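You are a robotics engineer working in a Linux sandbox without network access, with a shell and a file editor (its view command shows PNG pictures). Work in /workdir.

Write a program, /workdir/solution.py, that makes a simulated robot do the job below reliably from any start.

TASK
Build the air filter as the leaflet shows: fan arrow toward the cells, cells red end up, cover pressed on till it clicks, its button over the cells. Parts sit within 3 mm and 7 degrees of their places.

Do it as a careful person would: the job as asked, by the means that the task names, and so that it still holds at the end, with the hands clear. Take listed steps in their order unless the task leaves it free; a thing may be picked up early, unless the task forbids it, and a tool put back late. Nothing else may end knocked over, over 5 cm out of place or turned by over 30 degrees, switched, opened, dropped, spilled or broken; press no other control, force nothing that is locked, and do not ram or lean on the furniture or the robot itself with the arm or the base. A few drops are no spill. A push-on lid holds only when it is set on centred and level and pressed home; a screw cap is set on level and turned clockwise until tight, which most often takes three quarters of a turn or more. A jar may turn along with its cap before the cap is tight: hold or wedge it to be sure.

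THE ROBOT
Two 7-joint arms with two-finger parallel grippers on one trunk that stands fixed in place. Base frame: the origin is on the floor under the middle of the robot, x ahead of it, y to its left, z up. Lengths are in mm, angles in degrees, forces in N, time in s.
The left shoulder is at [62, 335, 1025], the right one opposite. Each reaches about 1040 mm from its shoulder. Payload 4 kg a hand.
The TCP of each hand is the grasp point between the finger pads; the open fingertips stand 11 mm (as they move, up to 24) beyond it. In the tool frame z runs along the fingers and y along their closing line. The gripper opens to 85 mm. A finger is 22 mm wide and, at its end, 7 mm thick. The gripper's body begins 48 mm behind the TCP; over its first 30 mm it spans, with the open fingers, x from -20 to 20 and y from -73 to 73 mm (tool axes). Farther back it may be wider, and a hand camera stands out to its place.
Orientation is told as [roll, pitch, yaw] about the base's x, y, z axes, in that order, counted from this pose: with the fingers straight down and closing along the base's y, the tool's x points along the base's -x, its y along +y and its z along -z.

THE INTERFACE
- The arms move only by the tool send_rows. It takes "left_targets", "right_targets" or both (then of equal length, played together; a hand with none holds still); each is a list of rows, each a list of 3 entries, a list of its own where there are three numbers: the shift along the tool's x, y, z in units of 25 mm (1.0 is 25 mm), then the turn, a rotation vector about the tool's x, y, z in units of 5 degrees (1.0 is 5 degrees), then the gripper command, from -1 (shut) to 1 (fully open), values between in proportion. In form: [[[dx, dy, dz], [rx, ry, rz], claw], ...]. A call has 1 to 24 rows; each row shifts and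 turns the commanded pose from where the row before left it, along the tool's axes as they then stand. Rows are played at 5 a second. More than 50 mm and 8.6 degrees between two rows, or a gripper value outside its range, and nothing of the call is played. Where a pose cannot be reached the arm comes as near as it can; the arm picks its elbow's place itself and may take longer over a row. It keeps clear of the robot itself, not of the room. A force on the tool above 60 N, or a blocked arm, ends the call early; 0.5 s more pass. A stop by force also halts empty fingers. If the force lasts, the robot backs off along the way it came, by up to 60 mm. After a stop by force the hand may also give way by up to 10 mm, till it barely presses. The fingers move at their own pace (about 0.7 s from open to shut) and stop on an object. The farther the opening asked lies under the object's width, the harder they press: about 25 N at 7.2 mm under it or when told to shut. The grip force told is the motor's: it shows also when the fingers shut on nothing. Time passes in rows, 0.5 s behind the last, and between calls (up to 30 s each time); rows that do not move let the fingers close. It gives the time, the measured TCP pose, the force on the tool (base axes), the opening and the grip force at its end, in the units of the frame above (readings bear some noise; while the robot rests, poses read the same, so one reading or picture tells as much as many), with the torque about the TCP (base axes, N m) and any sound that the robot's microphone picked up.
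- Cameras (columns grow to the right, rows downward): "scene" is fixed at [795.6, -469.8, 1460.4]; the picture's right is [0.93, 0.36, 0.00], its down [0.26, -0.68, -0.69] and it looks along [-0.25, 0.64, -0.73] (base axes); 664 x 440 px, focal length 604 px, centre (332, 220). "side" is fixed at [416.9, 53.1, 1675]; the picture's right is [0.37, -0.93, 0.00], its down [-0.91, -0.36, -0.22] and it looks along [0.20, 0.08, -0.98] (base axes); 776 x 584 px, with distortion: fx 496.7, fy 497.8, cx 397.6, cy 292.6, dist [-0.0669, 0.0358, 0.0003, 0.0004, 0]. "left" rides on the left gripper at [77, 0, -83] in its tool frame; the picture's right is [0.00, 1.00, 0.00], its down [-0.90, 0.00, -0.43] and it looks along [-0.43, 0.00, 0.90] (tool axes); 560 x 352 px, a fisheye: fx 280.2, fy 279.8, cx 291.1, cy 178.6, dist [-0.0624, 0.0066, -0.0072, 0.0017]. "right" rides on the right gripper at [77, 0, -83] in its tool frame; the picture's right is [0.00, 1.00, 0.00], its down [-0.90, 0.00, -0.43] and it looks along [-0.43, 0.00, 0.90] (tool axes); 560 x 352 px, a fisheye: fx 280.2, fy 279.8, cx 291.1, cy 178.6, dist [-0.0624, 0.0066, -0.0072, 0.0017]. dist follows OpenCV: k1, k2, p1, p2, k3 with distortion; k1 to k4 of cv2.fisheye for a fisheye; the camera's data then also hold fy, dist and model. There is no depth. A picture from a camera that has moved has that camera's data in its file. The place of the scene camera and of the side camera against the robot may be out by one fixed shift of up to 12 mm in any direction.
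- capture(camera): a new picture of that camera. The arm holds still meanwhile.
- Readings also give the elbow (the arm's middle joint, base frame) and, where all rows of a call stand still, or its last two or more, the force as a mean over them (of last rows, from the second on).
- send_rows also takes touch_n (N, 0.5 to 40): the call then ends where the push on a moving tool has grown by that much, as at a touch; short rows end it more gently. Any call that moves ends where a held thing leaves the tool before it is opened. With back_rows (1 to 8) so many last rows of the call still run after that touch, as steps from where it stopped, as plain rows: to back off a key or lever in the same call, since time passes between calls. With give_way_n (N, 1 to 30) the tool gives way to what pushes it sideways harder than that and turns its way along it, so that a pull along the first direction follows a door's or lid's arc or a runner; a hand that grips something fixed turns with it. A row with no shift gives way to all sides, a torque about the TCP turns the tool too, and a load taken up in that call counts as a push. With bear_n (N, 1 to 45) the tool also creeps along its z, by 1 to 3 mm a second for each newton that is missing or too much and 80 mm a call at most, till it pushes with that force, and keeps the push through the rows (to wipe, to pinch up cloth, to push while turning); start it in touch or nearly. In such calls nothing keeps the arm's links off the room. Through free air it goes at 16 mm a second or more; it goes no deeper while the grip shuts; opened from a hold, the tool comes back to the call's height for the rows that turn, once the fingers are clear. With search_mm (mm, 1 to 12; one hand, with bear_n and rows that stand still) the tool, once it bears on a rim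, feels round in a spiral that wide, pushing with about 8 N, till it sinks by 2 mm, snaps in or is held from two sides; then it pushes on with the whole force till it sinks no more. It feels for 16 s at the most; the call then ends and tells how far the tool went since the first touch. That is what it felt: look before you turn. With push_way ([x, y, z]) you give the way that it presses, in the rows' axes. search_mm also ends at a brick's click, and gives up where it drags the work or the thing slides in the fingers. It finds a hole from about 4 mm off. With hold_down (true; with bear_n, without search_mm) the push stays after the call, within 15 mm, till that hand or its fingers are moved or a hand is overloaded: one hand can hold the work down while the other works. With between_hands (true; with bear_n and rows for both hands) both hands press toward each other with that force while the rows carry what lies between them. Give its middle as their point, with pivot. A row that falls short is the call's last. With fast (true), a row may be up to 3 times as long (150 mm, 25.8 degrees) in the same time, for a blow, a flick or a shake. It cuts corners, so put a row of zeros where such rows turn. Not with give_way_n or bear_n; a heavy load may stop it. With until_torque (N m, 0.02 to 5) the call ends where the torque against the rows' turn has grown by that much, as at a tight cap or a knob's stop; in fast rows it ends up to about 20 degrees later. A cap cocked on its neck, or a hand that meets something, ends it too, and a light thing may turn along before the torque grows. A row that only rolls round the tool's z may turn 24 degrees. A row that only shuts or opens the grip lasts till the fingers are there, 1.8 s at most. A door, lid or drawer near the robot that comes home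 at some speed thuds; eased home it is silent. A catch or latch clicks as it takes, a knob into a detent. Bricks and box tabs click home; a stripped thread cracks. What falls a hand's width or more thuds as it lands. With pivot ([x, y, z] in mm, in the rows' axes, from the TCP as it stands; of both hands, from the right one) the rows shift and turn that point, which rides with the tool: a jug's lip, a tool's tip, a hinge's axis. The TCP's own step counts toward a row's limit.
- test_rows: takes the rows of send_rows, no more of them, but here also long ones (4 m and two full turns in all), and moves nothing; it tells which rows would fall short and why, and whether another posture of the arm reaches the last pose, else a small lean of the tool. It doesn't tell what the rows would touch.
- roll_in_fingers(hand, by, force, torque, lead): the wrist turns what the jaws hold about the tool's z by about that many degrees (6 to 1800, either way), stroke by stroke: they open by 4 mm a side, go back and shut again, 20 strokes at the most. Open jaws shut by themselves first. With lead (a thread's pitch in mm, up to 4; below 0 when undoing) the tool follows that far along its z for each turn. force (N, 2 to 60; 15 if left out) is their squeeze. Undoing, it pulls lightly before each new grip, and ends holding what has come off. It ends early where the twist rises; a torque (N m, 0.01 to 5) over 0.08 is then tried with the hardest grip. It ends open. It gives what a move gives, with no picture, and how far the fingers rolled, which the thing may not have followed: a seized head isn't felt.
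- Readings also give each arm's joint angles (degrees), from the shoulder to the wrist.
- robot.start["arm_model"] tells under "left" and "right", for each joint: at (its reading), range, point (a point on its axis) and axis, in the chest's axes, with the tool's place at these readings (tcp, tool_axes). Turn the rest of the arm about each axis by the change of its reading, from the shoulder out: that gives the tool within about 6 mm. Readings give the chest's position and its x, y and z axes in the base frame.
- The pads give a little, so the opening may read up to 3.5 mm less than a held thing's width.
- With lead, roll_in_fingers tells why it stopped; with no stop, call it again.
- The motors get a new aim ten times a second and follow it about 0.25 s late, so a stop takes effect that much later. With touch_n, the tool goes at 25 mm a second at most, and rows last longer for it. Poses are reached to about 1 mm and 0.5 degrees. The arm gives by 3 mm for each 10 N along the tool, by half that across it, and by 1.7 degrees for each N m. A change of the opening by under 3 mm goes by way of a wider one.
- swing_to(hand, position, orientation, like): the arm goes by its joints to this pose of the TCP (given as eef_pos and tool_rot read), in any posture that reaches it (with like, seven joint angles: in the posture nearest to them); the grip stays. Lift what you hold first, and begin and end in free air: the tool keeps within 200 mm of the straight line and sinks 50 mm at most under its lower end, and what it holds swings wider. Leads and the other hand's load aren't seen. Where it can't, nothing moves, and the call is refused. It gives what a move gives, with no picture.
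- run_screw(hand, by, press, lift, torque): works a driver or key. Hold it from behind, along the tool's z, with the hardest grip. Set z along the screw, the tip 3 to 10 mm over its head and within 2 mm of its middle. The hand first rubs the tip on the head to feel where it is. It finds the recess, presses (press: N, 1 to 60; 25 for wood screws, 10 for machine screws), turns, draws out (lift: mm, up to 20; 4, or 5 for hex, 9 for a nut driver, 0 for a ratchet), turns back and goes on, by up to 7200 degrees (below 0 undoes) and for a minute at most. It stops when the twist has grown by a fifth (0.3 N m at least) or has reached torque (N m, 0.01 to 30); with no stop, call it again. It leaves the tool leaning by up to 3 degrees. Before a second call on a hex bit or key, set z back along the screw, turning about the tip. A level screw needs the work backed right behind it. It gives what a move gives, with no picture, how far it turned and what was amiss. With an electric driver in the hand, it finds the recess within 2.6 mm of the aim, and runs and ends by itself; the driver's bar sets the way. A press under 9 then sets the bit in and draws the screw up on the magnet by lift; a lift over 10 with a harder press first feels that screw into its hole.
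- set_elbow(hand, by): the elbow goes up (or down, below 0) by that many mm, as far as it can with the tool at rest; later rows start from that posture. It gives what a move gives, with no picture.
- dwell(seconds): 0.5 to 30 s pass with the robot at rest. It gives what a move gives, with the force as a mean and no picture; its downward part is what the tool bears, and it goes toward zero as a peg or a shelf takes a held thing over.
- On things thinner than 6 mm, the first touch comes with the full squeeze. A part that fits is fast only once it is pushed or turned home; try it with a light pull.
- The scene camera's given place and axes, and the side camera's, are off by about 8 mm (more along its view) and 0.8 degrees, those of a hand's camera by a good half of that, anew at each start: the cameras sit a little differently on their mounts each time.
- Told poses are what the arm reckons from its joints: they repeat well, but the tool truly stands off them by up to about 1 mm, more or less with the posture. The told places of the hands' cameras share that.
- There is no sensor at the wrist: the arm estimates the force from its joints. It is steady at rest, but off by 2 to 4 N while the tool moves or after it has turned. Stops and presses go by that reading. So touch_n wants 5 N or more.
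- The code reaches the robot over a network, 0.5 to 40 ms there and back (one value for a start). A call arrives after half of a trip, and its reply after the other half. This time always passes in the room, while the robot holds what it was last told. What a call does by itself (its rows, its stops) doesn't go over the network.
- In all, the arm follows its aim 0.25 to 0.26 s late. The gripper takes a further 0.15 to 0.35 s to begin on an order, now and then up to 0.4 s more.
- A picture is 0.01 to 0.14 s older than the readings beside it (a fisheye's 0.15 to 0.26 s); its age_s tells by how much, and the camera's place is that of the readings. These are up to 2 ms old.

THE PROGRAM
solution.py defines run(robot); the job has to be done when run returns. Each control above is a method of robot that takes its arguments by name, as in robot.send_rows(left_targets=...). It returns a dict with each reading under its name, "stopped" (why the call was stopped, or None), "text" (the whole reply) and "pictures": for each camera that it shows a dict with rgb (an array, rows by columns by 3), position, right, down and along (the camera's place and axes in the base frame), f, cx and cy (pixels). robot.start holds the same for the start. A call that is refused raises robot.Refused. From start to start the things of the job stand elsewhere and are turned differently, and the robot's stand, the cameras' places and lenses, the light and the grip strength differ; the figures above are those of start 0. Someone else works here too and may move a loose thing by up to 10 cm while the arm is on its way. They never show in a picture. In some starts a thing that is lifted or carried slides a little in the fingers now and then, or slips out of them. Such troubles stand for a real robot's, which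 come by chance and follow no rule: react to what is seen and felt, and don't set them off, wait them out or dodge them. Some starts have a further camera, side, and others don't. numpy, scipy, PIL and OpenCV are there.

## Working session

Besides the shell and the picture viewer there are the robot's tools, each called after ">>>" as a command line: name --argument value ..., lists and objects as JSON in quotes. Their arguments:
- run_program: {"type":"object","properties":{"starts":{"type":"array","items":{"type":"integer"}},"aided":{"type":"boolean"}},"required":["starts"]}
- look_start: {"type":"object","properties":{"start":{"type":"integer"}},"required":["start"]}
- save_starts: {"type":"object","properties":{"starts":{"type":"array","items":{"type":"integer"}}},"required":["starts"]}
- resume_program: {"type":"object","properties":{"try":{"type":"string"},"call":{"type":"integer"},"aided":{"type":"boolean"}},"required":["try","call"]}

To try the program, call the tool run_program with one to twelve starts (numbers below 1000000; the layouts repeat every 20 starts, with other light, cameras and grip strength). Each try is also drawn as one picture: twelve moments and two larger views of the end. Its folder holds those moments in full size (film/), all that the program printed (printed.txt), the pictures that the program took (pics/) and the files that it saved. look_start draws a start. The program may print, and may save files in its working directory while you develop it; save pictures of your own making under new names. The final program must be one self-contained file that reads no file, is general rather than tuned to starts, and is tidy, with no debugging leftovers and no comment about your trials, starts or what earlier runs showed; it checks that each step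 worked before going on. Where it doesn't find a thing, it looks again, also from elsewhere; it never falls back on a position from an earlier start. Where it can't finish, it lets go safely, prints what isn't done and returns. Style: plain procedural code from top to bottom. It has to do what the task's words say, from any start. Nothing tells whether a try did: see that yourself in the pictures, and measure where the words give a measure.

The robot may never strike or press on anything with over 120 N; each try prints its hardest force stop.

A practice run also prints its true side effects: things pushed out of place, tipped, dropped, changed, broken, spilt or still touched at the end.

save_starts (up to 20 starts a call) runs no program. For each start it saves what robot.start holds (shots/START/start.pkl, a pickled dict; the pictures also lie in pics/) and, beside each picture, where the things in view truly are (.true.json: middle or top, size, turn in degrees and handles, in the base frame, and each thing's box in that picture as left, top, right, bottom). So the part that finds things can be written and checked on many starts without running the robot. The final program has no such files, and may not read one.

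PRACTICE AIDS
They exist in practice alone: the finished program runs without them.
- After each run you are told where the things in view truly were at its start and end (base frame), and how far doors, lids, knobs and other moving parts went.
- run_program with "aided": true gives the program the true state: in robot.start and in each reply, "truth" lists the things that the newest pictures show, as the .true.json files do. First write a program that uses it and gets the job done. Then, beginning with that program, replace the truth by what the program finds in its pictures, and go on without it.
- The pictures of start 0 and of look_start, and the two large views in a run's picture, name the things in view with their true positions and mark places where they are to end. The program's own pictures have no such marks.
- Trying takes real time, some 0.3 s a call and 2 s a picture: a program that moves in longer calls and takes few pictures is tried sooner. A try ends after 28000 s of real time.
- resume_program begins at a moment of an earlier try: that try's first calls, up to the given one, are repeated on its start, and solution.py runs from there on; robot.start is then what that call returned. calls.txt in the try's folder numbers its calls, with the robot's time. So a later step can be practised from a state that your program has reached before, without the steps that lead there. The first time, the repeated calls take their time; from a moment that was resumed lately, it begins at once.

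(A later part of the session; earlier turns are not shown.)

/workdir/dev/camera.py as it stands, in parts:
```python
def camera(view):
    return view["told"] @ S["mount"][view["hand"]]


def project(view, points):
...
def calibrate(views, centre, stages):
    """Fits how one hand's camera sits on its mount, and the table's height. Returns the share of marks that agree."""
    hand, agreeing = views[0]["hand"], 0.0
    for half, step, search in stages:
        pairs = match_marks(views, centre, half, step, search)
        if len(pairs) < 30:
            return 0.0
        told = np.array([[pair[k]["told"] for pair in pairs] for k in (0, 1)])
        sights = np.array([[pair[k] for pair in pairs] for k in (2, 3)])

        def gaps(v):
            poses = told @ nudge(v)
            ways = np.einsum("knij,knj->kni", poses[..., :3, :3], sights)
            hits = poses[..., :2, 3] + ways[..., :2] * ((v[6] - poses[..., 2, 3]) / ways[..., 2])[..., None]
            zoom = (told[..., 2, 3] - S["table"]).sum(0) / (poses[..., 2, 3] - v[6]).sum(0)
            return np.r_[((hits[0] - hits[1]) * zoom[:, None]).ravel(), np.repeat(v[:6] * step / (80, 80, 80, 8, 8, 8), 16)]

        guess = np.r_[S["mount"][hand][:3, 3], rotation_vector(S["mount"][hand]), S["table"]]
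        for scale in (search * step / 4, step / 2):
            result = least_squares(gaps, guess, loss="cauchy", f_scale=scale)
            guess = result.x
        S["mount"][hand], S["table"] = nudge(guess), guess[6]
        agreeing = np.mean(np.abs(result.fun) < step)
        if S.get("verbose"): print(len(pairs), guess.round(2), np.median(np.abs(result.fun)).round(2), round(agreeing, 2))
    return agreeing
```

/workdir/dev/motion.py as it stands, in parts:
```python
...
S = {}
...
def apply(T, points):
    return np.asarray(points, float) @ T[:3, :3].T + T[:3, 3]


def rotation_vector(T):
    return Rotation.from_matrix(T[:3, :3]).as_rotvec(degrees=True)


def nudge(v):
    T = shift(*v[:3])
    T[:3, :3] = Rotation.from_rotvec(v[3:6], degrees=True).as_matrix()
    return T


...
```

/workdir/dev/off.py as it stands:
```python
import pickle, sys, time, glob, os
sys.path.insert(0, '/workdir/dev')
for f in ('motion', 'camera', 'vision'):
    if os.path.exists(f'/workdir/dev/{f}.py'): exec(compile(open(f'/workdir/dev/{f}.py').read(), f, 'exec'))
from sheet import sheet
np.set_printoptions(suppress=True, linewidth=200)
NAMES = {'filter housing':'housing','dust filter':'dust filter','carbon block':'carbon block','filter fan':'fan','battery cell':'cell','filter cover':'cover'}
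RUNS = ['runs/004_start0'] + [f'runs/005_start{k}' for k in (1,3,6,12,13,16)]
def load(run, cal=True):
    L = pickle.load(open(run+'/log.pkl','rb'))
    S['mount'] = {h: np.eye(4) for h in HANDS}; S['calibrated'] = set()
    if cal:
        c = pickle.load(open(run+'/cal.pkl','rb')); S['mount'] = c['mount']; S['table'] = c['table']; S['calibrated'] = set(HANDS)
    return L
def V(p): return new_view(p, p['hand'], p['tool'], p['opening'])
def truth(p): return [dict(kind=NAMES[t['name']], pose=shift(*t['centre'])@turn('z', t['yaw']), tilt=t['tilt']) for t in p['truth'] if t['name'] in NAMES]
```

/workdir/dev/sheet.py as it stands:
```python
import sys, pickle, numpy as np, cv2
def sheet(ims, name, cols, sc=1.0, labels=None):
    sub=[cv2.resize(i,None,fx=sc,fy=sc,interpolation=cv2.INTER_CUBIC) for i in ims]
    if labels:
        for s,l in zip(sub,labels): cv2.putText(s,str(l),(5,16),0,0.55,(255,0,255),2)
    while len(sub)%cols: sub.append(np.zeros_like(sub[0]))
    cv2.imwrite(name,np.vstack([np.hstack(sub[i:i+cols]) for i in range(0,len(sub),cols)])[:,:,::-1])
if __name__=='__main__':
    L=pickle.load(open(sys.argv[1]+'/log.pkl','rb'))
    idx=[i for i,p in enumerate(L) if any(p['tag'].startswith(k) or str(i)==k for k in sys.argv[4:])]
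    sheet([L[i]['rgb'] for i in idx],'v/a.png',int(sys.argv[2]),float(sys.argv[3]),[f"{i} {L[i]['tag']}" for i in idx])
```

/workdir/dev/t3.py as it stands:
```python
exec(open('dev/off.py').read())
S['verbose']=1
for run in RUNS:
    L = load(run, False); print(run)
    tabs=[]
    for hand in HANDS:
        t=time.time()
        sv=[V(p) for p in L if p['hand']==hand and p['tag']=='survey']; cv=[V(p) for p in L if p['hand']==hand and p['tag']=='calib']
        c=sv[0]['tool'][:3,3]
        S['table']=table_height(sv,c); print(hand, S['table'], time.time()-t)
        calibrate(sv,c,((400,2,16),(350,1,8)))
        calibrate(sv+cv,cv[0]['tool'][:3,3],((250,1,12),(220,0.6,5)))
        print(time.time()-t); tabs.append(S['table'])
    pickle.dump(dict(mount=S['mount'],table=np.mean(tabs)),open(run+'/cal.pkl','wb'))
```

>>> run_program --starts '[22,24,25,27,28,29,30,31,34,35,37,39]' --aided true

```text
start 22: the program ran to its end; ended at 88 s after 45 calls; force stops 0; side effects: none; picture: runs/007_start22/film.png
truly, at the start (base frame, mm): filter housing middle [623.0, -60.0, 743.0], turned 141.0 degrees; dust filter middle [385.0, -33.0, 750.0], turned -127.0 degrees; carbon block middle [671.0, 7.0, 750.0], turned -169.0 degrees; carbon block middle [612.0, 181.0, 750.0], turned 143.0 degrees; filter fan middle [432.0, 47.0, 750.0], turned -43.0 degrees; battery cell middle [544.0, -99.0, 748.0], turned 8.0 degrees; battery cell middle [677.0, -183.0, 748.0], turned -40.0 degrees; filter cover middle [563.0, 74.0, 745.0], turned 31.0 degrees; air filter leaflet middle [791.0, 251.0, 863.0], turned -47.0 degrees; yellow cloth middle [775.0, -317.0, 747.0], its own corners [[727.0, -315.0, 731.0], [801.0, -371.0, 731.0], [856.0, -329.0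, 731.0], [749.0, -194.0, 731.0]], 27% lying open
truly, at the end (base frame, mm): filter housing middle [623.0, -60.0, 743.0], turned 141.0 degrees; dust filter middle [385.0, -33.0, 750.0], turned -127.0 degrees; carbon block middle [671.0, 7.0, 750.0], turned -169.0 degrees; carbon block middle [612.0, 181.0, 750.0], turned 143.0 degrees; filter fan middle [432.0, 47.0, 750.0], turned -43.0 degrees; battery cell middle [544.0, -99.0, 748.0], turned 8.0 degrees; battery cell middle [677.0, -183.0, 748.0], turned -40.0 degrees; filter cover middle [563.0, 74.0, 745.0], turned 31.0 degrees; green tray middle [887.0, -124.0, 742.0], turned -45.0 degrees; air filter leaflet middle [791.0, 251.0, 863.0], turned -47.0 degrees; yellow cloth middle [775.0, -317.0, 747.0], its own corners [[727.0, -315.0, 731.0], [801.0, -371.0, 731.0], [856.0, -329.0, 731.0], [749.0, -194.0, 731.0]], 27% lying open

start 24: the program ran to its end; ended at 86 s after 45 calls; force stops 0; side effects: none; picture: runs/007_start24/film.png
truly, at the start (base frame, mm): filter housing middle [613.0, 65.0, 743.0], turned 34.0 degrees; dust filter middle [363.0, 55.0, 750.0], turned 43.0 degrees; carbon block middle [540.0, -85.0, 750.0], turned -10.0 degrees; carbon block middle [453.0, -46.0, 750.0], turned -52.0 degrees; filter fan middle [642.0, 208.0, 750.0], turned 65.0 degrees; battery cell middle [616.0, -170.0, 748.0], turned 20.0 degrees; battery cell middle [747.0, -183.0, 748.0], turned -138.0 degrees; filter cover middle [466.0, 173.0, 745.0], turned 55.0 degrees; yellow cloth middle [811.0, -281.0, 747.0], its own corners [[762.0, -280.0, 731.0], [836.0, -336.0, 731.0], [891.0, -294.0, 731.0], [784.0, -158.0, 731.0]], 27% lying open; air filter leaflet middle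 [789.0, 271.0, 863.0], turned -46.0 degrees
truly, at the end (base frame, mm): filter housing middle [613.0, 65.0, 743.0], turned 34.0 degrees; dust filter middle [363.0, 55.0, 750.0], turned 43.0 degrees; carbon block middle [540.0, -85.0, 750.0], turned -10.0 degrees; carbon block middle [453.0, -46.0, 750.0], turned -52.0 degrees; filter fan middle [642.0, 208.0, 750.0], turned 65.0 degrees; battery cell middle [616.0, -170.0, 748.0], turned 20.0 degrees; battery cell middle [747.0, -183.0, 748.0], turned -138.0 degrees; filter cover middle [466.0, 173.0, 745.0], turned 55.0 degrees; air filter leaflet middle [789.0, 271.0, 863.0], turned -46.0 degrees; yellow cloth middle [811.0, -281.0, 747.0], its own corners [[762.0, -280.0, 731.0], [836.0, -336.0, 731.0], [891.0, -294.0, 731.0], [784.0, -158.0, 731.0]], 27% lying open; green tray middle [923.0, -89.0, 742.0], turned -45.0 degrees

start 25: the program ran to its end; ended at 87 s after 45 calls; force stops 0; side effects: none; picture: runs/007_start25/film.png
truly, at the start (base frame, mm): filter housing middle [635.0, 33.0, 743.0], turned 136.0 degrees; dust filter middle [610.0, -53.0, 750.0], turned 137.0 degrees; carbon block middle [631.0, 159.0, 750.0], turned 36.0 degrees; carbon block middle [519.0, -69.0, 750.0], turned 91.0 degrees; filter fan middle [501.0, -155.0, 750.0], turned 170.0 degrees; battery cell middle [520.0, 36.0, 748.0], turned -73.0 degrees; battery cell middle [556.0, -141.0, 748.0], turned 156.0 degrees; filter cover middle [511.0, 153.0, 745.0], turned -130.0 degrees; air filter leaflet middle [779.0, 264.0, 863.0], turned -53.0 degrees; yellow cloth middle [775.0, -317.0, 747.0], its own corners [[727.0, -315.0, 731.0], [801.0, -371.0, 731.0], [856.0, -329.0, 731.0],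 [749.0, -194.0, 731.0]], 27% lying open
truly, at the end (base frame, mm): filter housing middle [635.0, 33.0, 743.0], turned 136.0 degrees; dust filter middle [610.0, -53.0, 750.0], turned 137.0 degrees; carbon block middle [631.0, 159.0, 750.0], turned 36.0 degrees; carbon block middle [519.0, -69.0, 750.0], turned 91.0 degrees; filter fan middle [501.0, -155.0, 750.0], turned 170.0 degrees; battery cell middle [520.0, 36.0, 748.0], turned -73.0 degrees; battery cell middle [556.0, -141.0, 748.0], turned 156.0 degrees; filter cover middle [511.0, 153.0, 745.0], turned -130.0 degrees; green tray middle [887.0, -124.0, 742.0], turned -45.0 degrees; air filter leaflet middle [779.0, 264.0, 863.0], turned -53.0 degrees; yellow cloth middle [775.0, -317.0, 747.0], its own corners [[727.0, -315.0, 731.0], [801.0, -371.0, 731.0], [856.0, -329.0, 731.0], [749.0, -194.0, 731.0]], 27% lying open

start 27: the program ran to its end; ended at 86 s after 45 calls; force stops 0; side effects: none; picture: runs/007_start27/film.png
truly, at the start (base frame, mm): filter housing middle [541.0, -80.0, 743.0], turned -118.0 degrees; dust filter middle [520.0, 144.0, 750.0], turned -130.0 degrees; carbon block middle [619.0, 152.0, 750.0], turned -147.0 degrees; carbon block middle [674.0, -165.0, 750.0], turned 95.0 degrees; filter fan middle [656.0, 96.0, 750.0], turned -15.0 degrees; battery cell middle [612.0, -132.0, 748.0], turned 104.0 degrees; battery cell middle [725.0, -314.0, 748.0], turned 66.0 degrees; filter cover middle [722.0, -8.0, 745.0], turned 177.0 degrees; air filter leaflet middle [824.0, 227.0, 863.0], turned -50.0 degrees; yellow cloth middle [811.0, -352.0, 747.0], its own corners [[762.0, -351.0, 731.0], [836.0, -407.0, 731.0], [891.0, -364.0, 731.0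], [784.0, -229.0, 731.0]], 27% lying open
truly, at the end (base frame, mm): filter housing middle [541.0, -80.0, 743.0], turned -118.0 degrees; dust filter middle [520.0, 144.0, 750.0], turned -130.0 degrees; carbon block middle [619.0, 152.0, 750.0], turned -147.0 degrees; carbon block middle [674.0, -165.0, 750.0], turned 95.0 degrees; filter fan middle [656.0, 96.0, 750.0], turned -15.0 degrees; battery cell middle [612.0, -132.0, 748.0], turned 104.0 degrees; battery cell middle [725.0, -314.0, 748.0], turned 66.0 degrees; filter cover middle [722.0, -8.0, 745.0], turned 177.0 degrees; green tray middle [923.0, -159.0, 742.0], turned -45.0 degrees; yellow cloth middle [811.0, -352.0, 747.0], its own corners [[762.0, -351.0, 731.0], [836.0, -407.0, 731.0], [891.0, -364.0, 731.0], [784.0, -229.0, 731.0]], 27% lying open; air filter leaflet middle [824.0, 227.0, 863.0], turned -50.0 degrees

start 28: the program ran to its end; ended at 87 s after 45 calls; force stops 0; side effects: none; picture: runs/007_start28/film.png
truly, at the start (base frame, mm): filter housing middle [683.0, 53.0, 743.0], turned 38.0 degrees; dust filter middle [399.0, 22.0, 750.0], turned 155.0 degrees; carbon block middle [346.0, 73.0, 750.0], turned -158.0 degrees; carbon block middle [588.0, -7.0, 750.0], turned 44.0 degrees; filter fan middle [591.0, 132.0, 750.0], turned -165.0 degrees; battery cell middle [538.0, 32.0, 748.0], turned -112.0 degrees; battery cell middle [687.0, -46.0, 748.0], turned 17.0 degrees; filter cover middle [482.0, 126.0, 745.0], turned 51.0 degrees; yellow cloth middle [811.0, -281.0, 747.0], its own corners [[762.0, -280.0, 731.0], [836.0, -336.0, 731.0], [891.0, -294.0, 731.0], [784.0, -158.0, 731.0]], 27% lying open; air filter leaflet middle [822.0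, 290.0, 863.0], turned -51.0 degrees
truly, at the end (base frame, mm): filter housing middle [683.0, 53.0, 743.0], turned 38.0 degrees; dust filter middle [399.0, 22.0, 750.0], turned 155.0 degrees; carbon block middle [346.0, 73.0, 750.0], turned -158.0 degrees; carbon block middle [588.0, -7.0, 750.0], turned 44.0 degrees; filter fan middle [591.0, 132.0, 750.0], turned -165.0 degrees; battery cell middle [538.0, 32.0, 748.0], turned -112.0 degrees; battery cell middle [687.0, -46.0, 748.0], turned 17.0 degrees; filter cover middle [482.0, 126.0, 745.0], turned 51.0 degrees; air filter leaflet middle [822.0, 290.0, 863.0], turned -51.0 degrees; green tray middle [923.0, -89.0, 742.0], turned -45.0 degrees; yellow cloth middle [811.0, -281.0, 747.0], its own corners [[762.0, -280.0, 731.0], [836.0, -336.0, 731.0], [891.0, -294.0, 731.0], [784.0, -158.0, 731.0]], 27% lying open

start 29: the program ran to its end; ended at 80 s after 44 calls; force stops 0; side effects: none; picture: runs/007_start29/film.png
truly, at the start (base frame, mm): filter housing middle [559.0, -95.0, 743.0], turned 73.0 degrees; dust filter middle [652.0, 127.0, 750.0], turned -87.0 degrees; carbon block middle [419.0, 31.0, 750.0], turned -44.0 degrees; carbon block middle [420.0, 165.0, 750.0], turned 141.0 degrees; filter fan middle [617.0, -186.0, 750.0], turned -129.0 degrees; battery cell middle [508.0, 0.0, 748.0], turned -7.0 degrees; battery cell middle [731.0, -204.0, 748.0], turned -175.0 degrees; filter cover middle [608.0, 69.0, 745.0], turned -52.0 degrees; air filter leaflet middle [785.0, 257.0, 863.0], turned -57.0 degrees; yellow cloth middle [811.0, -281.0, 747.0], its own corners [[762.0, -280.0, 731.0], [836.0, -336.0, 731.0], [891.0, -294.0, 731.0], [784.0, -158.0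, 731.0]], 27% lying open
truly, at the end (base frame, mm): filter housing middle [559.0, -95.0, 743.0], turned 73.0 degrees; dust filter middle [652.0, 127.0, 750.0], turned -87.0 degrees; carbon block middle [419.0, 31.0, 750.0], turned -44.0 degrees; carbon block middle [420.0, 165.0, 750.0], turned 141.0 degrees; filter fan middle [617.0, -186.0, 750.0], turned -129.0 degrees; battery cell middle [508.0, 0.0, 748.0], turned -7.0 degrees; battery cell middle [731.0, -204.0, 748.0], turned -175.0 degrees; filter cover middle [608.0, 69.0, 745.0], turned -52.0 degrees; air filter leaflet middle [785.0, 257.0, 863.0], turned -57.0 degrees; yellow cloth middle [811.0, -281.0, 747.0], its own corners [[762.0, -280.0, 731.0], [836.0, -336.0, 731.0], [891.0, -294.0, 731.0], [784.0, -158.0, 731.0]], 27% lying open; green tray middle [923.0, -89.0, 742.0], turned -45.0 degrees

start 30: the program ran to its end; ended at 87 s after 45 calls; force stops 0; side effects: none; picture: runs/007_start30/film.png
truly, at the start (base frame, mm): filter housing middle [615.0, -78.0, 743.0], turned 105.0 degrees; dust filter middle [587.0, 50.0, 750.0], turned 56.0 degrees; carbon block middle [536.0, 99.0, 750.0], turned 80.0 degrees; carbon block middle [454.0, -53.0, 750.0], turned -107.0 degrees; filter fan middle [743.0, -125.0, 750.0], turned 131.0 degrees; battery cell middle [479.0, 89.0, 748.0], turned 24.0 degrees; battery cell middle [765.0, -59.0, 748.0], turned 41.0 degrees; filter cover middle [462.0, 194.0, 745.0], turned 76.0 degrees; air filter leaflet middle [742.0, 233.0, 863.0], turned -41.0 degrees
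truly, at the end (base frame, mm): filter housing middle [615.0, -78.0, 743.0], turned 105.0 degrees; dust filter middle [587.0, 50.0, 750.0], turned 56.0 degrees; carbon block middle [536.0, 99.0, 750.0], turned 80.0 degrees; carbon block middle [454.0, -53.0, 750.0], turned -107.0 degrees; filter fan middle [743.0, -125.0, 750.0], turned 131.0 degrees; battery cell middle [479.0, 89.0, 748.0], turned 24.0 degrees; battery cell middle [765.0, -59.0, 748.0], turned 41.0 degrees; filter cover middle [462.0, 194.0, 745.0], turned 76.0 degrees; air filter leaflet middle [742.0, 233.0, 863.0], turned -41.0 degrees; yellow cloth middle [811.0, -281.0, 747.0], its own corners [[762.0, -280.0, 731.0], [836.0, -336.0, 731.0], [891.0, -294.0, 731.0], [784.0, -158.0, 731.0]], 27% lying open; green tray middle [923.0, -89.0, 742.0], turned -45.0 degrees

start 31: the program ran to its end; ended at 87 s after 45 calls; force stops 0; side effects: none; picture: runs/007_start31/film.png
truly, at the start (base frame, mm): filter housing middle [648.0, 196.0, 743.0], turned 133.0 degrees; dust filter middle [611.0, 70.0, 750.0], turned -45.0 degrees; carbon block middle [746.0, -47.0, 750.0], turned -107.0 degrees; carbon block middle [410.0, 51.0, 750.0], turned 18.0 degrees; filter fan middle [556.0, -84.0, 750.0], turned -8.0 degrees; battery cell middle [686.0, 25.0, 748.0], turned 47.0 degrees; battery cell middle [704.0, -139.0, 748.0], turned 154.0 degrees; filter cover middle [527.0, 116.0, 745.0], turned 4.0 degrees; air filter leaflet middle [851.0, 351.0, 863.0], turned -44.0 degrees
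truly, at the end (base frame, mm): filter housing middle [648.0, 196.0, 743.0], turned 133.0 degrees; dust filter middle [611.0, 70.0, 750.0], turned -45.0 degrees; carbon block middle [746.0, -47.0, 750.0], turned -107.0 degrees; carbon block middle [410.0, 51.0, 750.0], turned 18.0 degrees; filter fan middle [556.0, -84.0, 750.0], turned -8.0 degrees; battery cell middle [686.0, 25.0, 748.0], turned 47.0 degrees; battery cell middle [704.0, -139.0, 748.0], turned 154.0 degrees; filter cover middle [527.0, 116.0, 745.0], turned 4.0 degrees; yellow cloth middle [846.0, -246.0, 747.0], its own corners [[797.0, -245.0, 731.0], [872.0, -301.0, 731.0], [927.0, -258.0, 731.0], [819.0, -123.0, 731.0]], 27% lying open; green tray middle [958.0, -53.0, 742.0], turned -45.0 degrees

start 34: the program ran to its end; ended at 87 s after 45 calls; force stops 0; side effects: none; picture: runs/007_start34/film.png
truly, at the start (base frame, mm): filter housing middle [700.0, 86.0, 743.0], turned -132.0 degrees; dust filter middle [515.0, 21.0, 750.0], turned 127.0 degrees; carbon block middle [608.0, 95.0, 750.0], turned 76.0 degrees; carbon block middle [589.0, 28.0, 750.0], turned 151.0 degrees; filter fan middle [740.0, -62.0, 750.0], turned 98.0 degrees; battery cell middle [580.0, 161.0, 748.0], turned 149.0 degrees; battery cell middle [664.0, -113.0, 748.0], turned -47.0 degrees; filter cover middle [565.0, 272.0, 745.0], turned -146.0 degrees; yellow cloth middle [846.0, -246.0, 747.0], its own corners [[797.0, -245.0, 731.0], [872.0, -300.0, 731.0], [927.0, -258.0, 731.0], [819.0, -123.0, 731.0]], 27% lying open
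truly, at the end (base frame, mm): filter housing middle [700.0, 86.0, 743.0], turned -132.0 degrees; dust filter middle [515.0, 21.0, 750.0], turned 127.0 degrees; carbon block middle [608.0, 95.0, 750.0], turned 76.0 degrees; carbon block middle [589.0, 28.0, 750.0], turned 151.0 degrees; filter fan middle [740.0, -62.0, 750.0], turned 98.0 degrees; battery cell middle [580.0, 161.0, 748.0], turned 149.0 degrees; battery cell middle [664.0, -113.0, 748.0], turned -47.0 degrees; filter cover middle [565.0, 272.0, 745.0], turned -146.0 degrees; yellow cloth middle [846.0, -246.0, 747.0], its own corners [[797.0, -245.0, 731.0], [872.0, -300.0, 731.0], [927.0, -258.0, 731.0], [819.0, -123.0, 731.0]], 27% lying open; green tray middle [958.0, -53.0, 742.0], turned -45.0 degrees; air filter leaflet middle [851.0, 328.0, 863.0], turned -45.0 degrees

start 35: the program ran to its end; ended at 87 s after 45 calls; force stops 0; side effects: none; picture: runs/007_start35/film.png
truly, at the start (base frame, mm): filter housing middle [704.0, 163.0, 743.0], turned -7.0 degrees; dust filter middle [707.0, -3.0, 750.0], turned 114.0 degrees; carbon block middle [615.0, -42.0, 750.0], turned -67.0 degrees; carbon block middle [548.0, 195.0, 750.0], turned -158.0 degrees; filter fan middle [752.0, -89.0, 750.0], turned 165.0 degrees; battery cell middle [698.0, 69.0, 748.0], turned -7.0 degrees; battery cell middle [721.0, -153.0, 748.0], turned 110.0 degrees; filter cover middle [864.0, 33.0, 745.0], turned 171.0 degrees; yellow cloth middle [625.0, -372.0, 747.0], its own corners [[591.0, -337.0, 731.0], [604.0, -429.0, 731.0], [673.0, -438.0, 731.0], [693.0, -266.0, 731.0]], 27% lying open; green tray middle [840.0, -315.0, 742.0], turned -90.0 degrees
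truly, at the end (base frame, mm): filter housing middle [704.0, 163.0, 743.0], turned -7.0 degrees; dust filter middle [707.0, -3.0, 750.0], turned 114.0 degrees; carbon block middle [615.0, -42.0, 750.0], turned -67.0 degrees; carbon block middle [548.0, 195.0, 750.0], turned -158.0 degrees; filter fan middle [752.0, -89.0, 750.0], turned 165.0 degrees; battery cell middle [698.0, 69.0, 748.0], turned -7.0 degrees; battery cell middle [721.0, -153.0, 748.0], turned 110.0 degrees; filter cover middle [864.0, 33.0, 745.0], turned 171.0 degrees; yellow cloth middle [625.0, -372.0, 747.0], its own corners [[591.0, -337.0, 731.0], [604.0, -429.0, 731.0], [673.0, -438.0, 731.0], [693.0, -266.0, 731.0]], 27% lying open; green tray middle [840.0, -315.0, 742.0], turned -90.0 degrees

start 37: the program ran to its end; ended at 87 s after 45 calls; force stops 0; side effects: none; picture: runs/007_start37/film.png
truly, at the start (base frame, mm): filter housing middle [569.0, -80.0, 743.0], turned 80.0 degrees; dust filter middle [379.0, 105.0, 750.0], turned -174.0 degrees; carbon block middle [424.0, 158.0, 750.0], turned 37.0 degrees; carbon block middle [425.0, -14.0, 750.0], turned -68.0 degrees; filter fan middle [709.0, -60.0, 750.0], turned 95.0 degrees; battery cell middle [780.0, 55.0, 748.0], turned 101.0 degrees; battery cell middle [638.0, -211.0, 748.0], turned -137.0 degrees; filter cover middle [646.0, 75.0, 745.0], turned -58.0 degrees; air filter leaflet middle [788.0, 262.0, 863.0], turned -43.0 degrees; yellow cloth middle [811.0, -281.0, 747.0], its own corners [[762.0, -280.0, 731.0], [836.0, -336.0, 731.0], [891.0, -294.0, 731.0], [784.0, -158.0, 731.0]], 27% lying open
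truly, at the end (base frame, mm): filter housing middle [569.0, -80.0, 743.0], turned 80.0 degrees; dust filter middle [379.0, 105.0, 750.0], turned -174.0 degrees; carbon block middle [424.0, 158.0, 750.0], turned 37.0 degrees; carbon block middle [425.0, -14.0, 750.0], turned -68.0 degrees; filter fan middle [709.0, -60.0, 750.0], turned 95.0 degrees; battery cell middle [780.0, 55.0, 748.0], turned 101.0 degrees; battery cell middle [638.0, -211.0, 748.0], turned -137.0 degrees; filter cover middle [646.0, 75.0, 745.0], turned -58.0 degrees; air filter leaflet middle [788.0, 262.0, 863.0], turned -43.0 degrees; yellow cloth middle [811.0, -281.0, 747.0], its own corners [[762.0, -280.0, 731.0], [836.0, -336.0, 731.0], [891.0, -294.0, 731.0], [784.0, -158.0, 731.0]], 27% lying open; green tray middle [923.0, -89.0, 742.0], turned -45.0 degrees

start 39: the program ran to its end; ended at 87 s after 45 calls; force stops 0; side effects: none; picture: runs/007_start39/film.png
truly, at the start (base frame, mm): filter housing middle [549.0, 18.0, 743.0], turned -174.0 degrees; dust filter middle [490.0, 109.0, 750.0], turned 111.0 degrees; carbon block middle [686.0, 244.0, 750.0], turned -22.0 degrees; carbon block middle [443.0, 146.0, 750.0], turned -65.0 degrees; filter fan middle [705.0, -61.0, 750.0], turned 156.0 degrees; battery cell middle [679.0, 50.0, 748.0], turned 139.0 degrees; battery cell middle [729.0, -203.0, 748.0], turned 127.0 degrees; filter cover middle [587.0, 194.0, 745.0], turned -17.0 degrees; air filter leaflet middle [838.0, 324.0, 863.0], turned -48.0 degrees; yellow cloth middle [846.0, -246.0, 747.0], its own corners [[797.0, -245.0, 731.0], [872.0, -301.0, 731.0], [927.0, -258.0, 731.0], [819.0, -123.0, 731.0]], 27% lying open
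truly, at the end (base frame, mm): filter housing middle [549.0, 18.0, 743.0], turned -174.0 degrees; dust filter middle [490.0, 109.0, 750.0], turned 111.0 degrees; carbon block middle [686.0, 244.0, 750.0], turned -22.0 degrees; carbon block middle [443.0, 146.0, 750.0], turned -65.0 degrees; filter fan middle [705.0, -61.0, 750.0], turned 156.0 degrees; battery cell middle [679.0, 50.0, 748.0], turned 139.0 degrees; battery cell middle [729.0, -203.0, 748.0], turned 127.0 degrees; filter cover middle [587.0, 194.0, 745.0], turned -17.0 degrees; yellow cloth middle [846.0, -246.0, 747.0], its own corners [[797.0, -245.0, 731.0], [872.0, -301.0, 731.0], [927.0, -258.0, 731.0], [819.0, -123.0, 731.0]], 27% lying open; green tray middle [958.0, -53.0, 742.0], turned -45.0 degrees; air filter leaflet middle [838.0, 324.0, 863.0], turned -48.0 degrees
```

```bash
cd /workdir && python3 - <<'EOF'
s=open('dev/camera.py').read()
a=s.index("        def gaps(v):"); b=s.index("        if S.get(\"verbose\")")
s=s[:a]+'''        def gaps(v):
            poses = told @ nudge(v)
            ways = np.einsum("knij,knj->kni", poses[..., :3, :3], sights)
            hits = poses[..., :2, 3] + ways[..., :2] * ((v[6] - poses[..., 2, 3]) / ways[..., 2])[..., None]
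            return (hits[0] - hits[1]).ravel()

        v = np.r_[S["mount"][hand][:3, 3], rotation_vector(S["mount"][hand]), S["table"]]
        for scale in (search * step / 3, step, step / 2):
            v = least_squares(lambda v: np.r_[np.arctan(gaps(v) / scale), v[:3] / 3, v[3:6] / 0.3], v).x
        S["mount"][hand], S["table"] = nudge(v), v[6]
        agreeing = np.mean(np.abs(gaps(v)) < step)
        if S.get("verbose"): print(len(pairs), v.round(2), np.median(np.abs(gaps(v))).round(2), round(agreeing, 2))
    return agreeing
'''
open('dev/camera.py','w').write(s)
s=open('dev/off.py').read()
s=s.replace("def load(","NEW = sorted(glob.glob('runs/007_*'))\ndef load(")
open('dev/off.py','w').write(s)
s=open('dev/t3.py').read()
s=s.replace("for run in RUNS:","for run in NEW:").replace("c=sv[0]['tool'][:3,3]","c=np.mean([v['tool'][:3,3] for v in sv],0)").replace("print(time.time()-t); ","").replace(", time.time()-t)",")")
open('dev/t3.py','w').write(s)
EOF
python3 dev/t3.py
```

```text
runs/007_start22
left 758.2
156 [  2.01   0.17  -0.     0.29   0.07  -0.   738.6 ] 3.66 0.45
398 [  2.17   1.4    0.03   0.37   0.06  -0.   739.78] 0.44 0.69
1645 [  1.72  -3.3    9.57   0.34   0.12  -0.08 729.15] 0.68 0.61
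1512 [  1.56  -3.29   9.37   0.33   0.15  -0.07 729.27] 0.4 0.65
right 733.8599999999999
160 [ -1.32  -1.53  -0.77   0.54  -0.43  -0.32 727.15] 1.72 0.52
546 [ -1.56  -1.66  -0.03   0.56  -0.39  -0.3  726.36] 0.35 0.71
1768 [ -1.39   0.32  -2.99   0.52  -0.44  -0.17 731.19] 0.49 0.64
2153 [ -1.37   0.19  -2.87   0.51  -0.44  -0.1  730.94] 0.29 0.74
runs/007_start24
left 732.5600000000001
154 [  3.1    4.1    2.17  -0.37  -0.04   0.12 735.84] 1.08 0.56
599 [  3.47   3.77   3.21  -0.38  -0.08   0.22 735.28] 0.3 0.78
2183 [  2.69   1.31   8.1   -0.43   0.03  -0.   729.99] 0.35 0.77
3178 [  2.76   1.3    8.    -0.43   0.02  -0.02 729.97] 0.26 0.77
right 733.96
198 [  6.92   2.97   1.49   0.13   0.35  -0.06 733.74] 0.86 0.63
641 [  7.34   2.65   1.68   0.12   0.29  -0.17 733.33] 0.44 0.68
1953 [  8.5    1.04   4.39   0.12   0.12  -0.06 729.44] 0.4 0.73
2785 [  8.47   1.03   4.34   0.11   0.12  -0.04 729.51] 0.32 0.74
runs/007_start25
left 734.0
116 [ -1.2    1.33   0.62   0.08  -0.03   0.2  725.13] 6.78 0.33
425 [ -0.57   2.92  -0.12  -0.04  -0.03   0.11 729.72] 0.43 0.73
1759 [ -1.65   2.98   0.49  -0.1    0.13  -0.21 730.37] 0.48 0.68
2337 [ -1.66   2.98   0.36  -0.1    0.13  -0.18 730.43] 0.31 0.73
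right 742.04
140 [  1.79  -2.53  -1.16   0.08   0.5    0.05 734.06] 2.08 0.49
542 [  1.55  -2.3   -1.38   0.09   0.55   0.25 733.88] 0.48 0.68
1687 [  1.71  -4.3    2.23   0.05   0.51   0.11 729.98] 0.42 0.72
2323 [  1.83  -4.29   2.17   0.06   0.49   0.09 729.94] 0.32 0.72
runs/007_start27
left 723.6600000000001
186 [  5.51   0.84   0.18  -0.04  -0.4    0.11 726.64] 2.15 0.48
237 [  4.51  -0.97  -1.94  -0.53  -0.21   0.49 729.87] 0.69 0.61
1607 [  3.29  -1.78  -1.28  -0.74  -0.03   0.07 730.16] 0.92 0.52
1099 [  3.3   -1.6   -1.32  -0.72  -0.04   0.07 730.32] 0.42 0.62
right 733.2
177 [ -5.32  -1.81  -0.91  -0.06  -0.2    0.26 735.5 ] 2.57 0.47
350 [ -5.21  -1.75  -2.13   0.01  -0.17   0.44 734.61] 0.44 0.67
1628 [ -5.89  -4.39  -0.17  -0.11  -0.06   0.14 730.87] 0.59 0.6
1570 [ -5.89  -4.55  -0.05  -0.13  -0.06   0.13 730.62] 0.31 0.73
runs/007_start28
left 726.4200000000001
170 [ -0.09   2.71   1.31   0.02   0.41   0.17 723.32] 5.82 0.37
454 [ -0.04   3.81   0.75   0.02   0.45   0.16 725.4 ] 0.57 0.65
2105 [  0.08   5.73  -3.82  -0.02   0.43   0.29 730.47] 0.56 0.63
2000 [  0.17   5.74  -3.85  -0.     0.41   0.3  730.42] 0.35 0.68
right 733.46
185 [ -2.1    1.09   0.6    0.18  -0.12  -0.15 732.88] 0.94 0.6
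580 [ -1.71   0.95   0.89   0.18  -0.15  -0.02 732.4 ] 0.38 0.68
1752 [ -1.05   0.24   2.85   0.2   -0.26   0.06 730.46] 0.38 0.68
2165 [ -0.95   0.16   2.87   0.19  -0.28   0.09 730.39] 0.24 0.74
runs/007_start29
left 763.3800000000001
122 [  1.67   1.13   0.31   0.22   0.07   0.11 769.8 ] 5.45 0.32
190 [ -4.63  -2.95  -1.34   0.65   0.85   0.11 757.89] 0.77 0.53
694 [ -4.45  -1.59  -4.59   0.37   0.84  -0.01 764.15] 2.25 0.38
569 [ -4.2   -2.73  -2.99   0.3    0.81   0.02 762.67] 0.69 0.46
right 740.9399999999999
164 [  2.65  -3.23  -1.45  -0.24  -0.2   -0.18 730.84] 2.8 0.45
473 [  2.45  -3.05  -0.99  -0.25  -0.18  -0.15 731.08] 0.47 0.64
1794 [  1.55  -3.46   2.64  -0.28  -0.1   -0.13 730.31] 0.54 0.64
2003 [  1.56  -3.62   3.02  -0.3   -0.1   -0.07 730.07] 0.43 0.63
runs/007_start30
left 743.0799999999999
146 [ -0.65  -0.46  -0.38   0.17   0.33   0.64 727.91] 0.9 0.61
502 [  0.18   0.95  -2.48   0.15   0.22   0.71 731.13] 0.3 0.76
2360 [ -1.88   0.64  -3.28   0.1    0.49   0.45 730.96] 0.35 0.75
2643 [ -1.98   0.53  -3.31   0.08   0.51   0.45 730.88] 0.3 0.73
right 733.4200000000001
152 [ -3.65  -2.85  -1.24  -0.3    0.05  -0.38 730.92] 0.9 0.58
474 [ -3.41  -3.42  -0.51  -0.33   0.02  -0.4  729.93] 0.31 0.75
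2335 [ -3.86  -3.35  -0.38  -0.38   0.07  -0.45 730.8 ] 0.34 0.76
2323 [ -3.84  -3.52  -0.2   -0.39   0.07  -0.43 730.54] 0.25 0.79
runs/007_start31
left 740.4399999999999
189 [  2.51   0.03  -0.01  -0.2   -0.13   0.02 732.37] 6.83 0.39
508 [  3.14   0.42   0.46  -0.27  -0.2   -0.09 733.86] 0.33 0.77
1909 [  2.44  -1.29   2.41  -0.35  -0.11  -0.12 731.21] 0.32 0.78
2561 [  2.38  -1.37   2.44  -0.36  -0.09  -0.15 731.2 ] 0.25 0.78
right 717.2599999999999
194 [ -3.9   -6.07  -2.84  -0.76  -0.29  -0.64 719.13] 0.87 0.65
520 [ -4.51  -6.19  -2.01  -0.79  -0.21  -0.67 719.22] 0.35 0.82
2135 [ -3.34  -1.18  -9.1   -0.78  -0.41  -0.25 729.85] 0.43 0.74
2922 [ -3.3   -1.06  -9.58  -0.79  -0.42  -0.19 730.38] 0.36 0.69
runs/007_start34
left 733.36
149 [ -3.03  -2.65  -1.08  -0.07  -0.16   0.3  725.08] 4.04 0.4
240 [ -2.53  -2.07  -1.22  -0.03  -0.24   0.39 726.06] 0.63 0.62
1354 [ -2.71  -0.99  -5.73  -0.16  -0.21   0.43 730.59] 0.72 0.56
1065 [ -2.8   -1.08  -5.67  -0.14  -0.19   0.39 730.35] 0.35 0.68
right 725.6
162 [  4.16   0.34   0.19   0.09  -0.22  -0.33 730.77] 0.74 0.63
381 [  4.21   0.69   0.52   0.16  -0.23  -0.26 730.39] 0.29 0.8
1811 [  3.71   0.06   1.38   0.09  -0.16  -0.19 729.94] 0.41 0.72
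1816 [  3.62  -0.18   1.55   0.06  -0.15  -0.16 729.72] 0.26 0.76
runs/007_start35
left 733.04
198 [ -1.78   1.13   0.8    0.25   0.1    0.06 727.75] 0.55 0.69
466 [ -1.88   0.65   1.5    0.19   0.14   0.14 727.57] 0.25 0.87
2449 [ -1.67   0.96   1.48   0.09   0.12   0.11 729.55] 0.27 0.83
2622 [ -1.67   1.05   1.44   0.1    0.12   0.09 729.66] 0.22 0.83
right 717.4799999999999
262 [ -1.82   0.34   0.53  -0.16   0.36   0.19 722.12] 0.95 0.63
555 [ -1.31  -1.36   1.29  -0.32   0.29   0.09 720.64] 0.38 0.75
2547 [ -0.7    2.69  -7.44  -0.36   0.2    0.16 730.54] 0.34 0.77
2813 [ -0.69   2.54  -7.38  -0.38   0.2    0.18 730.45] 0.25 0.77
runs/007_start37
left 740.54
226 [  4.11   4.69   2.4   -0.59   0.27   0.38 740.07] 2.21 0.5
613 [  3.47   2.29   5.18  -0.71   0.39   0.7  736.59] 0.31 0.81
2226 [  3.16  -0.44   9.44  -0.71   0.44   0.77 730.58] 0.36 0.71
2623 [  3.19  -0.53   9.59  -0.72   0.43   0.76 730.45] 0.29 0.74
right 741.54
176 [  1.24  -0.12   0.1    0.31   0.16  -0.18 732.45] 4.95 0.36
527 [ -1.3   -3.27  -1.07   0.16   0.59  -0.83 728.6 ] 0.68 0.61
2103 [  1.89  -1.69  -5.18   0.15   0.19   0.1  730.95] 0.68 0.6
2101 [  1.92  -2.02  -4.94   0.08   0.2    0.19 730.84] 0.4 0.64
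runs/007_start39
left 742.78
145 [  2.44  -1.1   -0.44   0.06   0.42   0.13 731.57] 4.58 0.37
243 [  3.25  -0.49  -0.68   0.1    0.28  -0.34 731.36] 0.99 0.5
1280 [  2.23  -0.59  -1.96   0.1    0.4   -0.56 731.24] 0.93 0.51
1122 [  2.22  -0.73  -2.02   0.07   0.41  -0.57 731.21] 0.36 0.66
right 724.82
165 [  5.77   3.49   1.66   0.06  -0.53   0.06 730.09] 0.99 0.6
447 [  6.02   4.03   1.58   0.01  -0.59   0.23 731.45] 0.38 0.7
1696 [  3.62   3.54  -1.88  -0.08  -0.18  -0.11 732.33] 0.72 0.59
2001 [  3.58   3.48  -1.79  -0.06  -0.18  -0.13 732.1 ] 0.5 0.59
```

```bash
cd /workdir && python3 - <<'EOF'
exec(open('dev/off.py').read())
ims=[];lab=[]
for run,idx in (('runs/007_start29',range(0,10)),('runs/007_start39',range(10,20))):
    L=load(run,False)
    for i in idx:
        v=V(L[i]); im=L[i]['rgb'].copy(); c,_=cv2.findContours(np.uint8(v['clear']),cv2.RETR_LIST,cv2.CHAIN_APPROX_NONE); cv2.drawContours(im,c,-1,(255,255,0),1)
        ims.append(im); lab.append(f"{i} {L[i]['tool'][:3,3].round()} {L[i].get('age_s')}")
sheet(ims,'v/a.png',4,0.8,lab)
EOF
```

```text
(no output)
```

View /workdir/v/a.png

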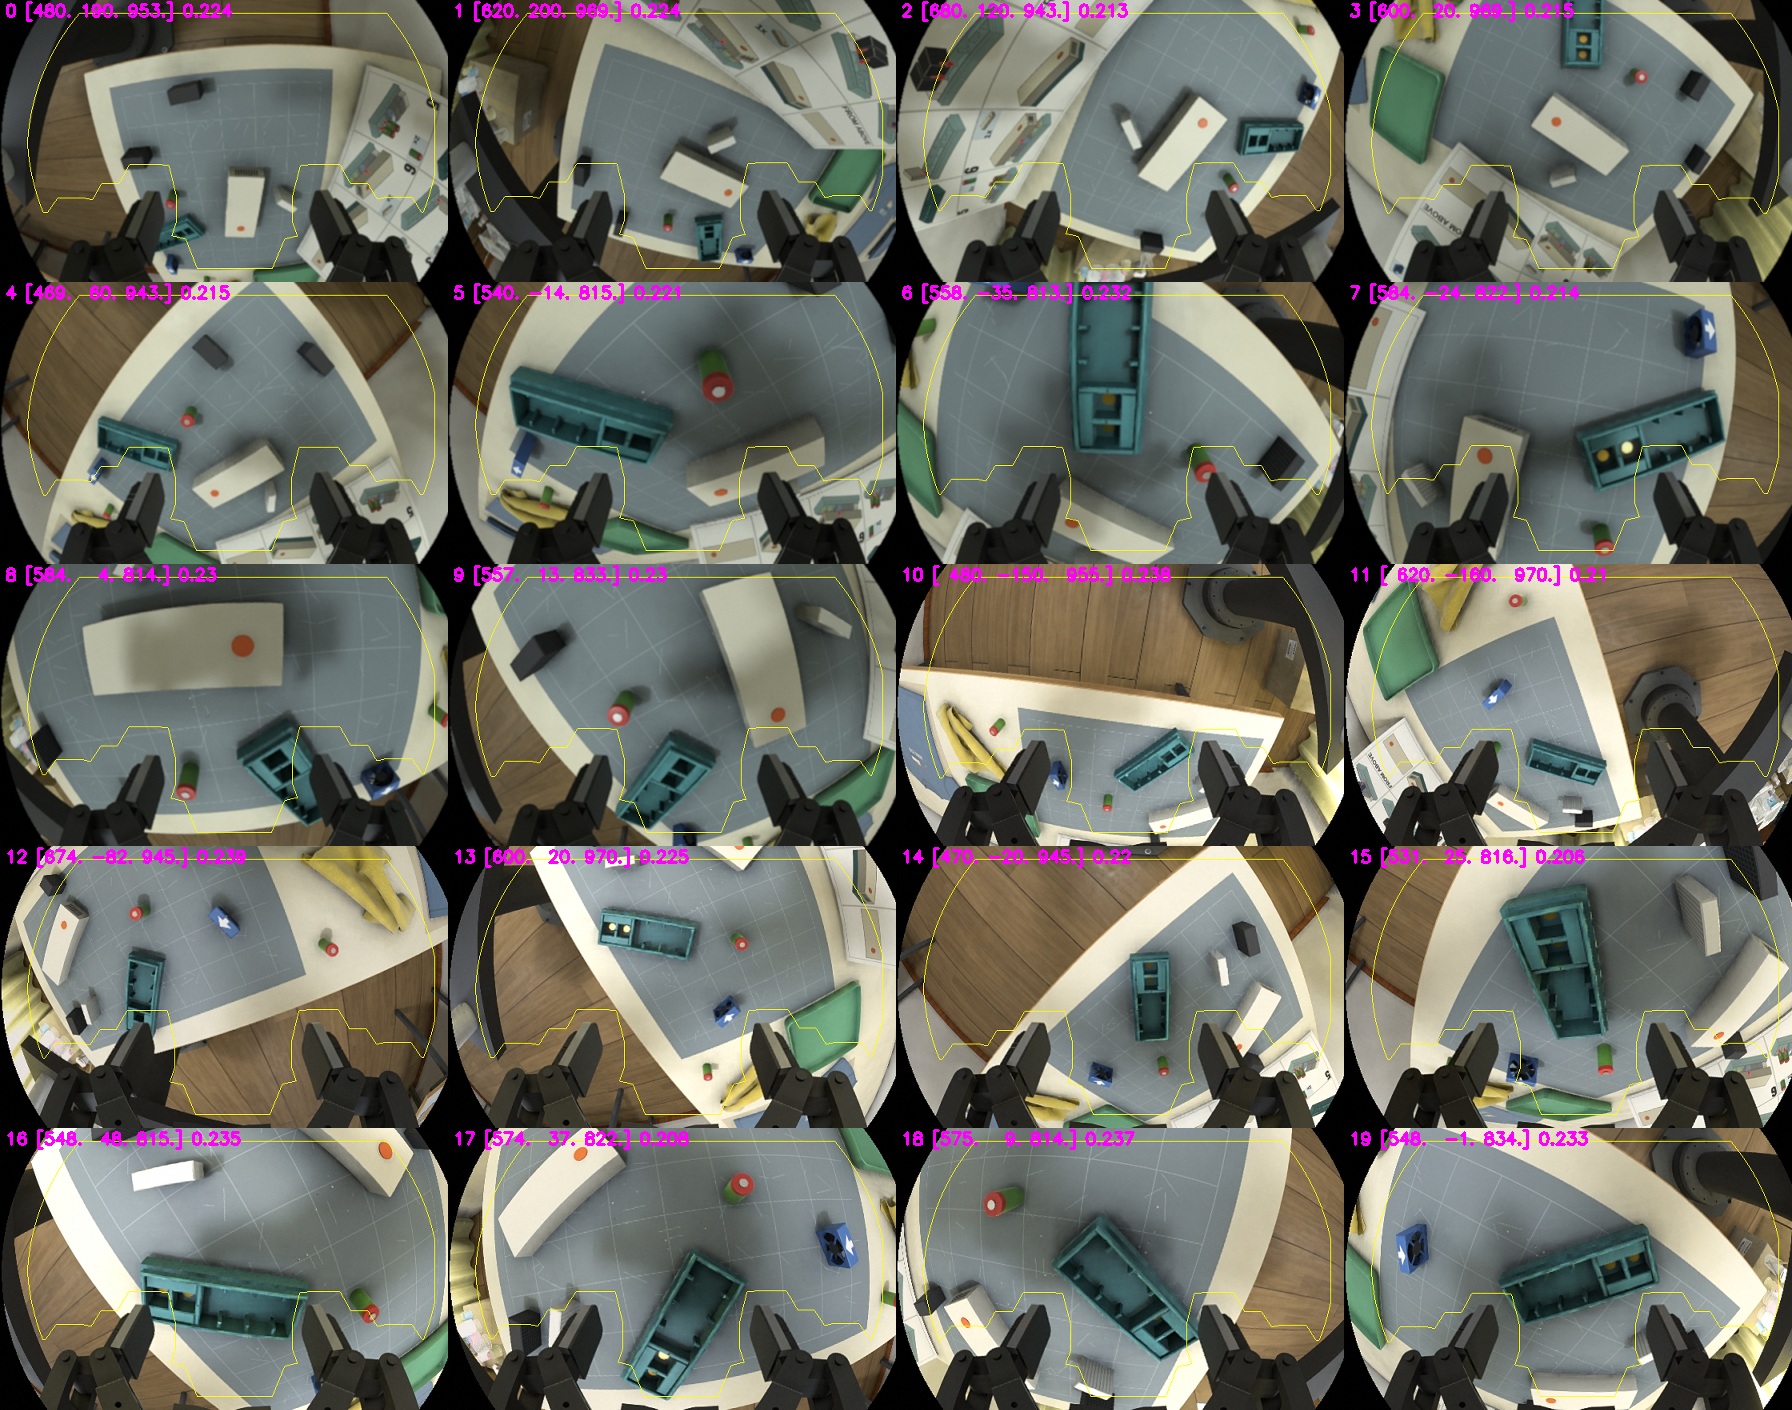

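```bash
cd /workdir && python3 - <<'EOF'
exec(open('dev/off.py').read())
ims=[];lab=[]
for run,hand in (('runs/007_start35','left'),('runs/007_start31','right'),('runs/007_start24','left')):
    L=load(run); S['mount']=pickle.load(open(run+'/cal.pkl','rb'))['mount']
    P=[p for p in L if p['hand']==hand and p['tag']=='survey']
    im=np.max([p['rgb'] for p in P],0); im=np.uint8(255*(im/255.)**0.6)
    k=3.2; im=cv2.resize(im[190:,:],None,fx=k,fy=k,interpolation=cv2.INTER_CUBIC)
    v=V(P[0])
    for s in (1,-1):
        for a,b in (((-11,42.5,11.2),(11,42.5,11.2)),((11,42.5,11.2),(11,49.5,11.2)),((11,49.5,11.2),(11,49.5,-26)),((11,42.5,11.2),(11,42.5,-26)),((-11,42.5,11.2),(-11,42.5,-26))):
            uv=project(v,apply(v['tool'],np.linspace(a,b,12)*(1,s,1)))
            for u in uv: cv2.circle(im,(int((u[0]+.5)*k),int((u[1]-190+.5)*k)),1,(255,0,0),-1)
    ims.append(im); lab.append(run+hand)
sheet(ims,'v/a.png',1,1,lab)
EOF
```

```text
(no output)
```

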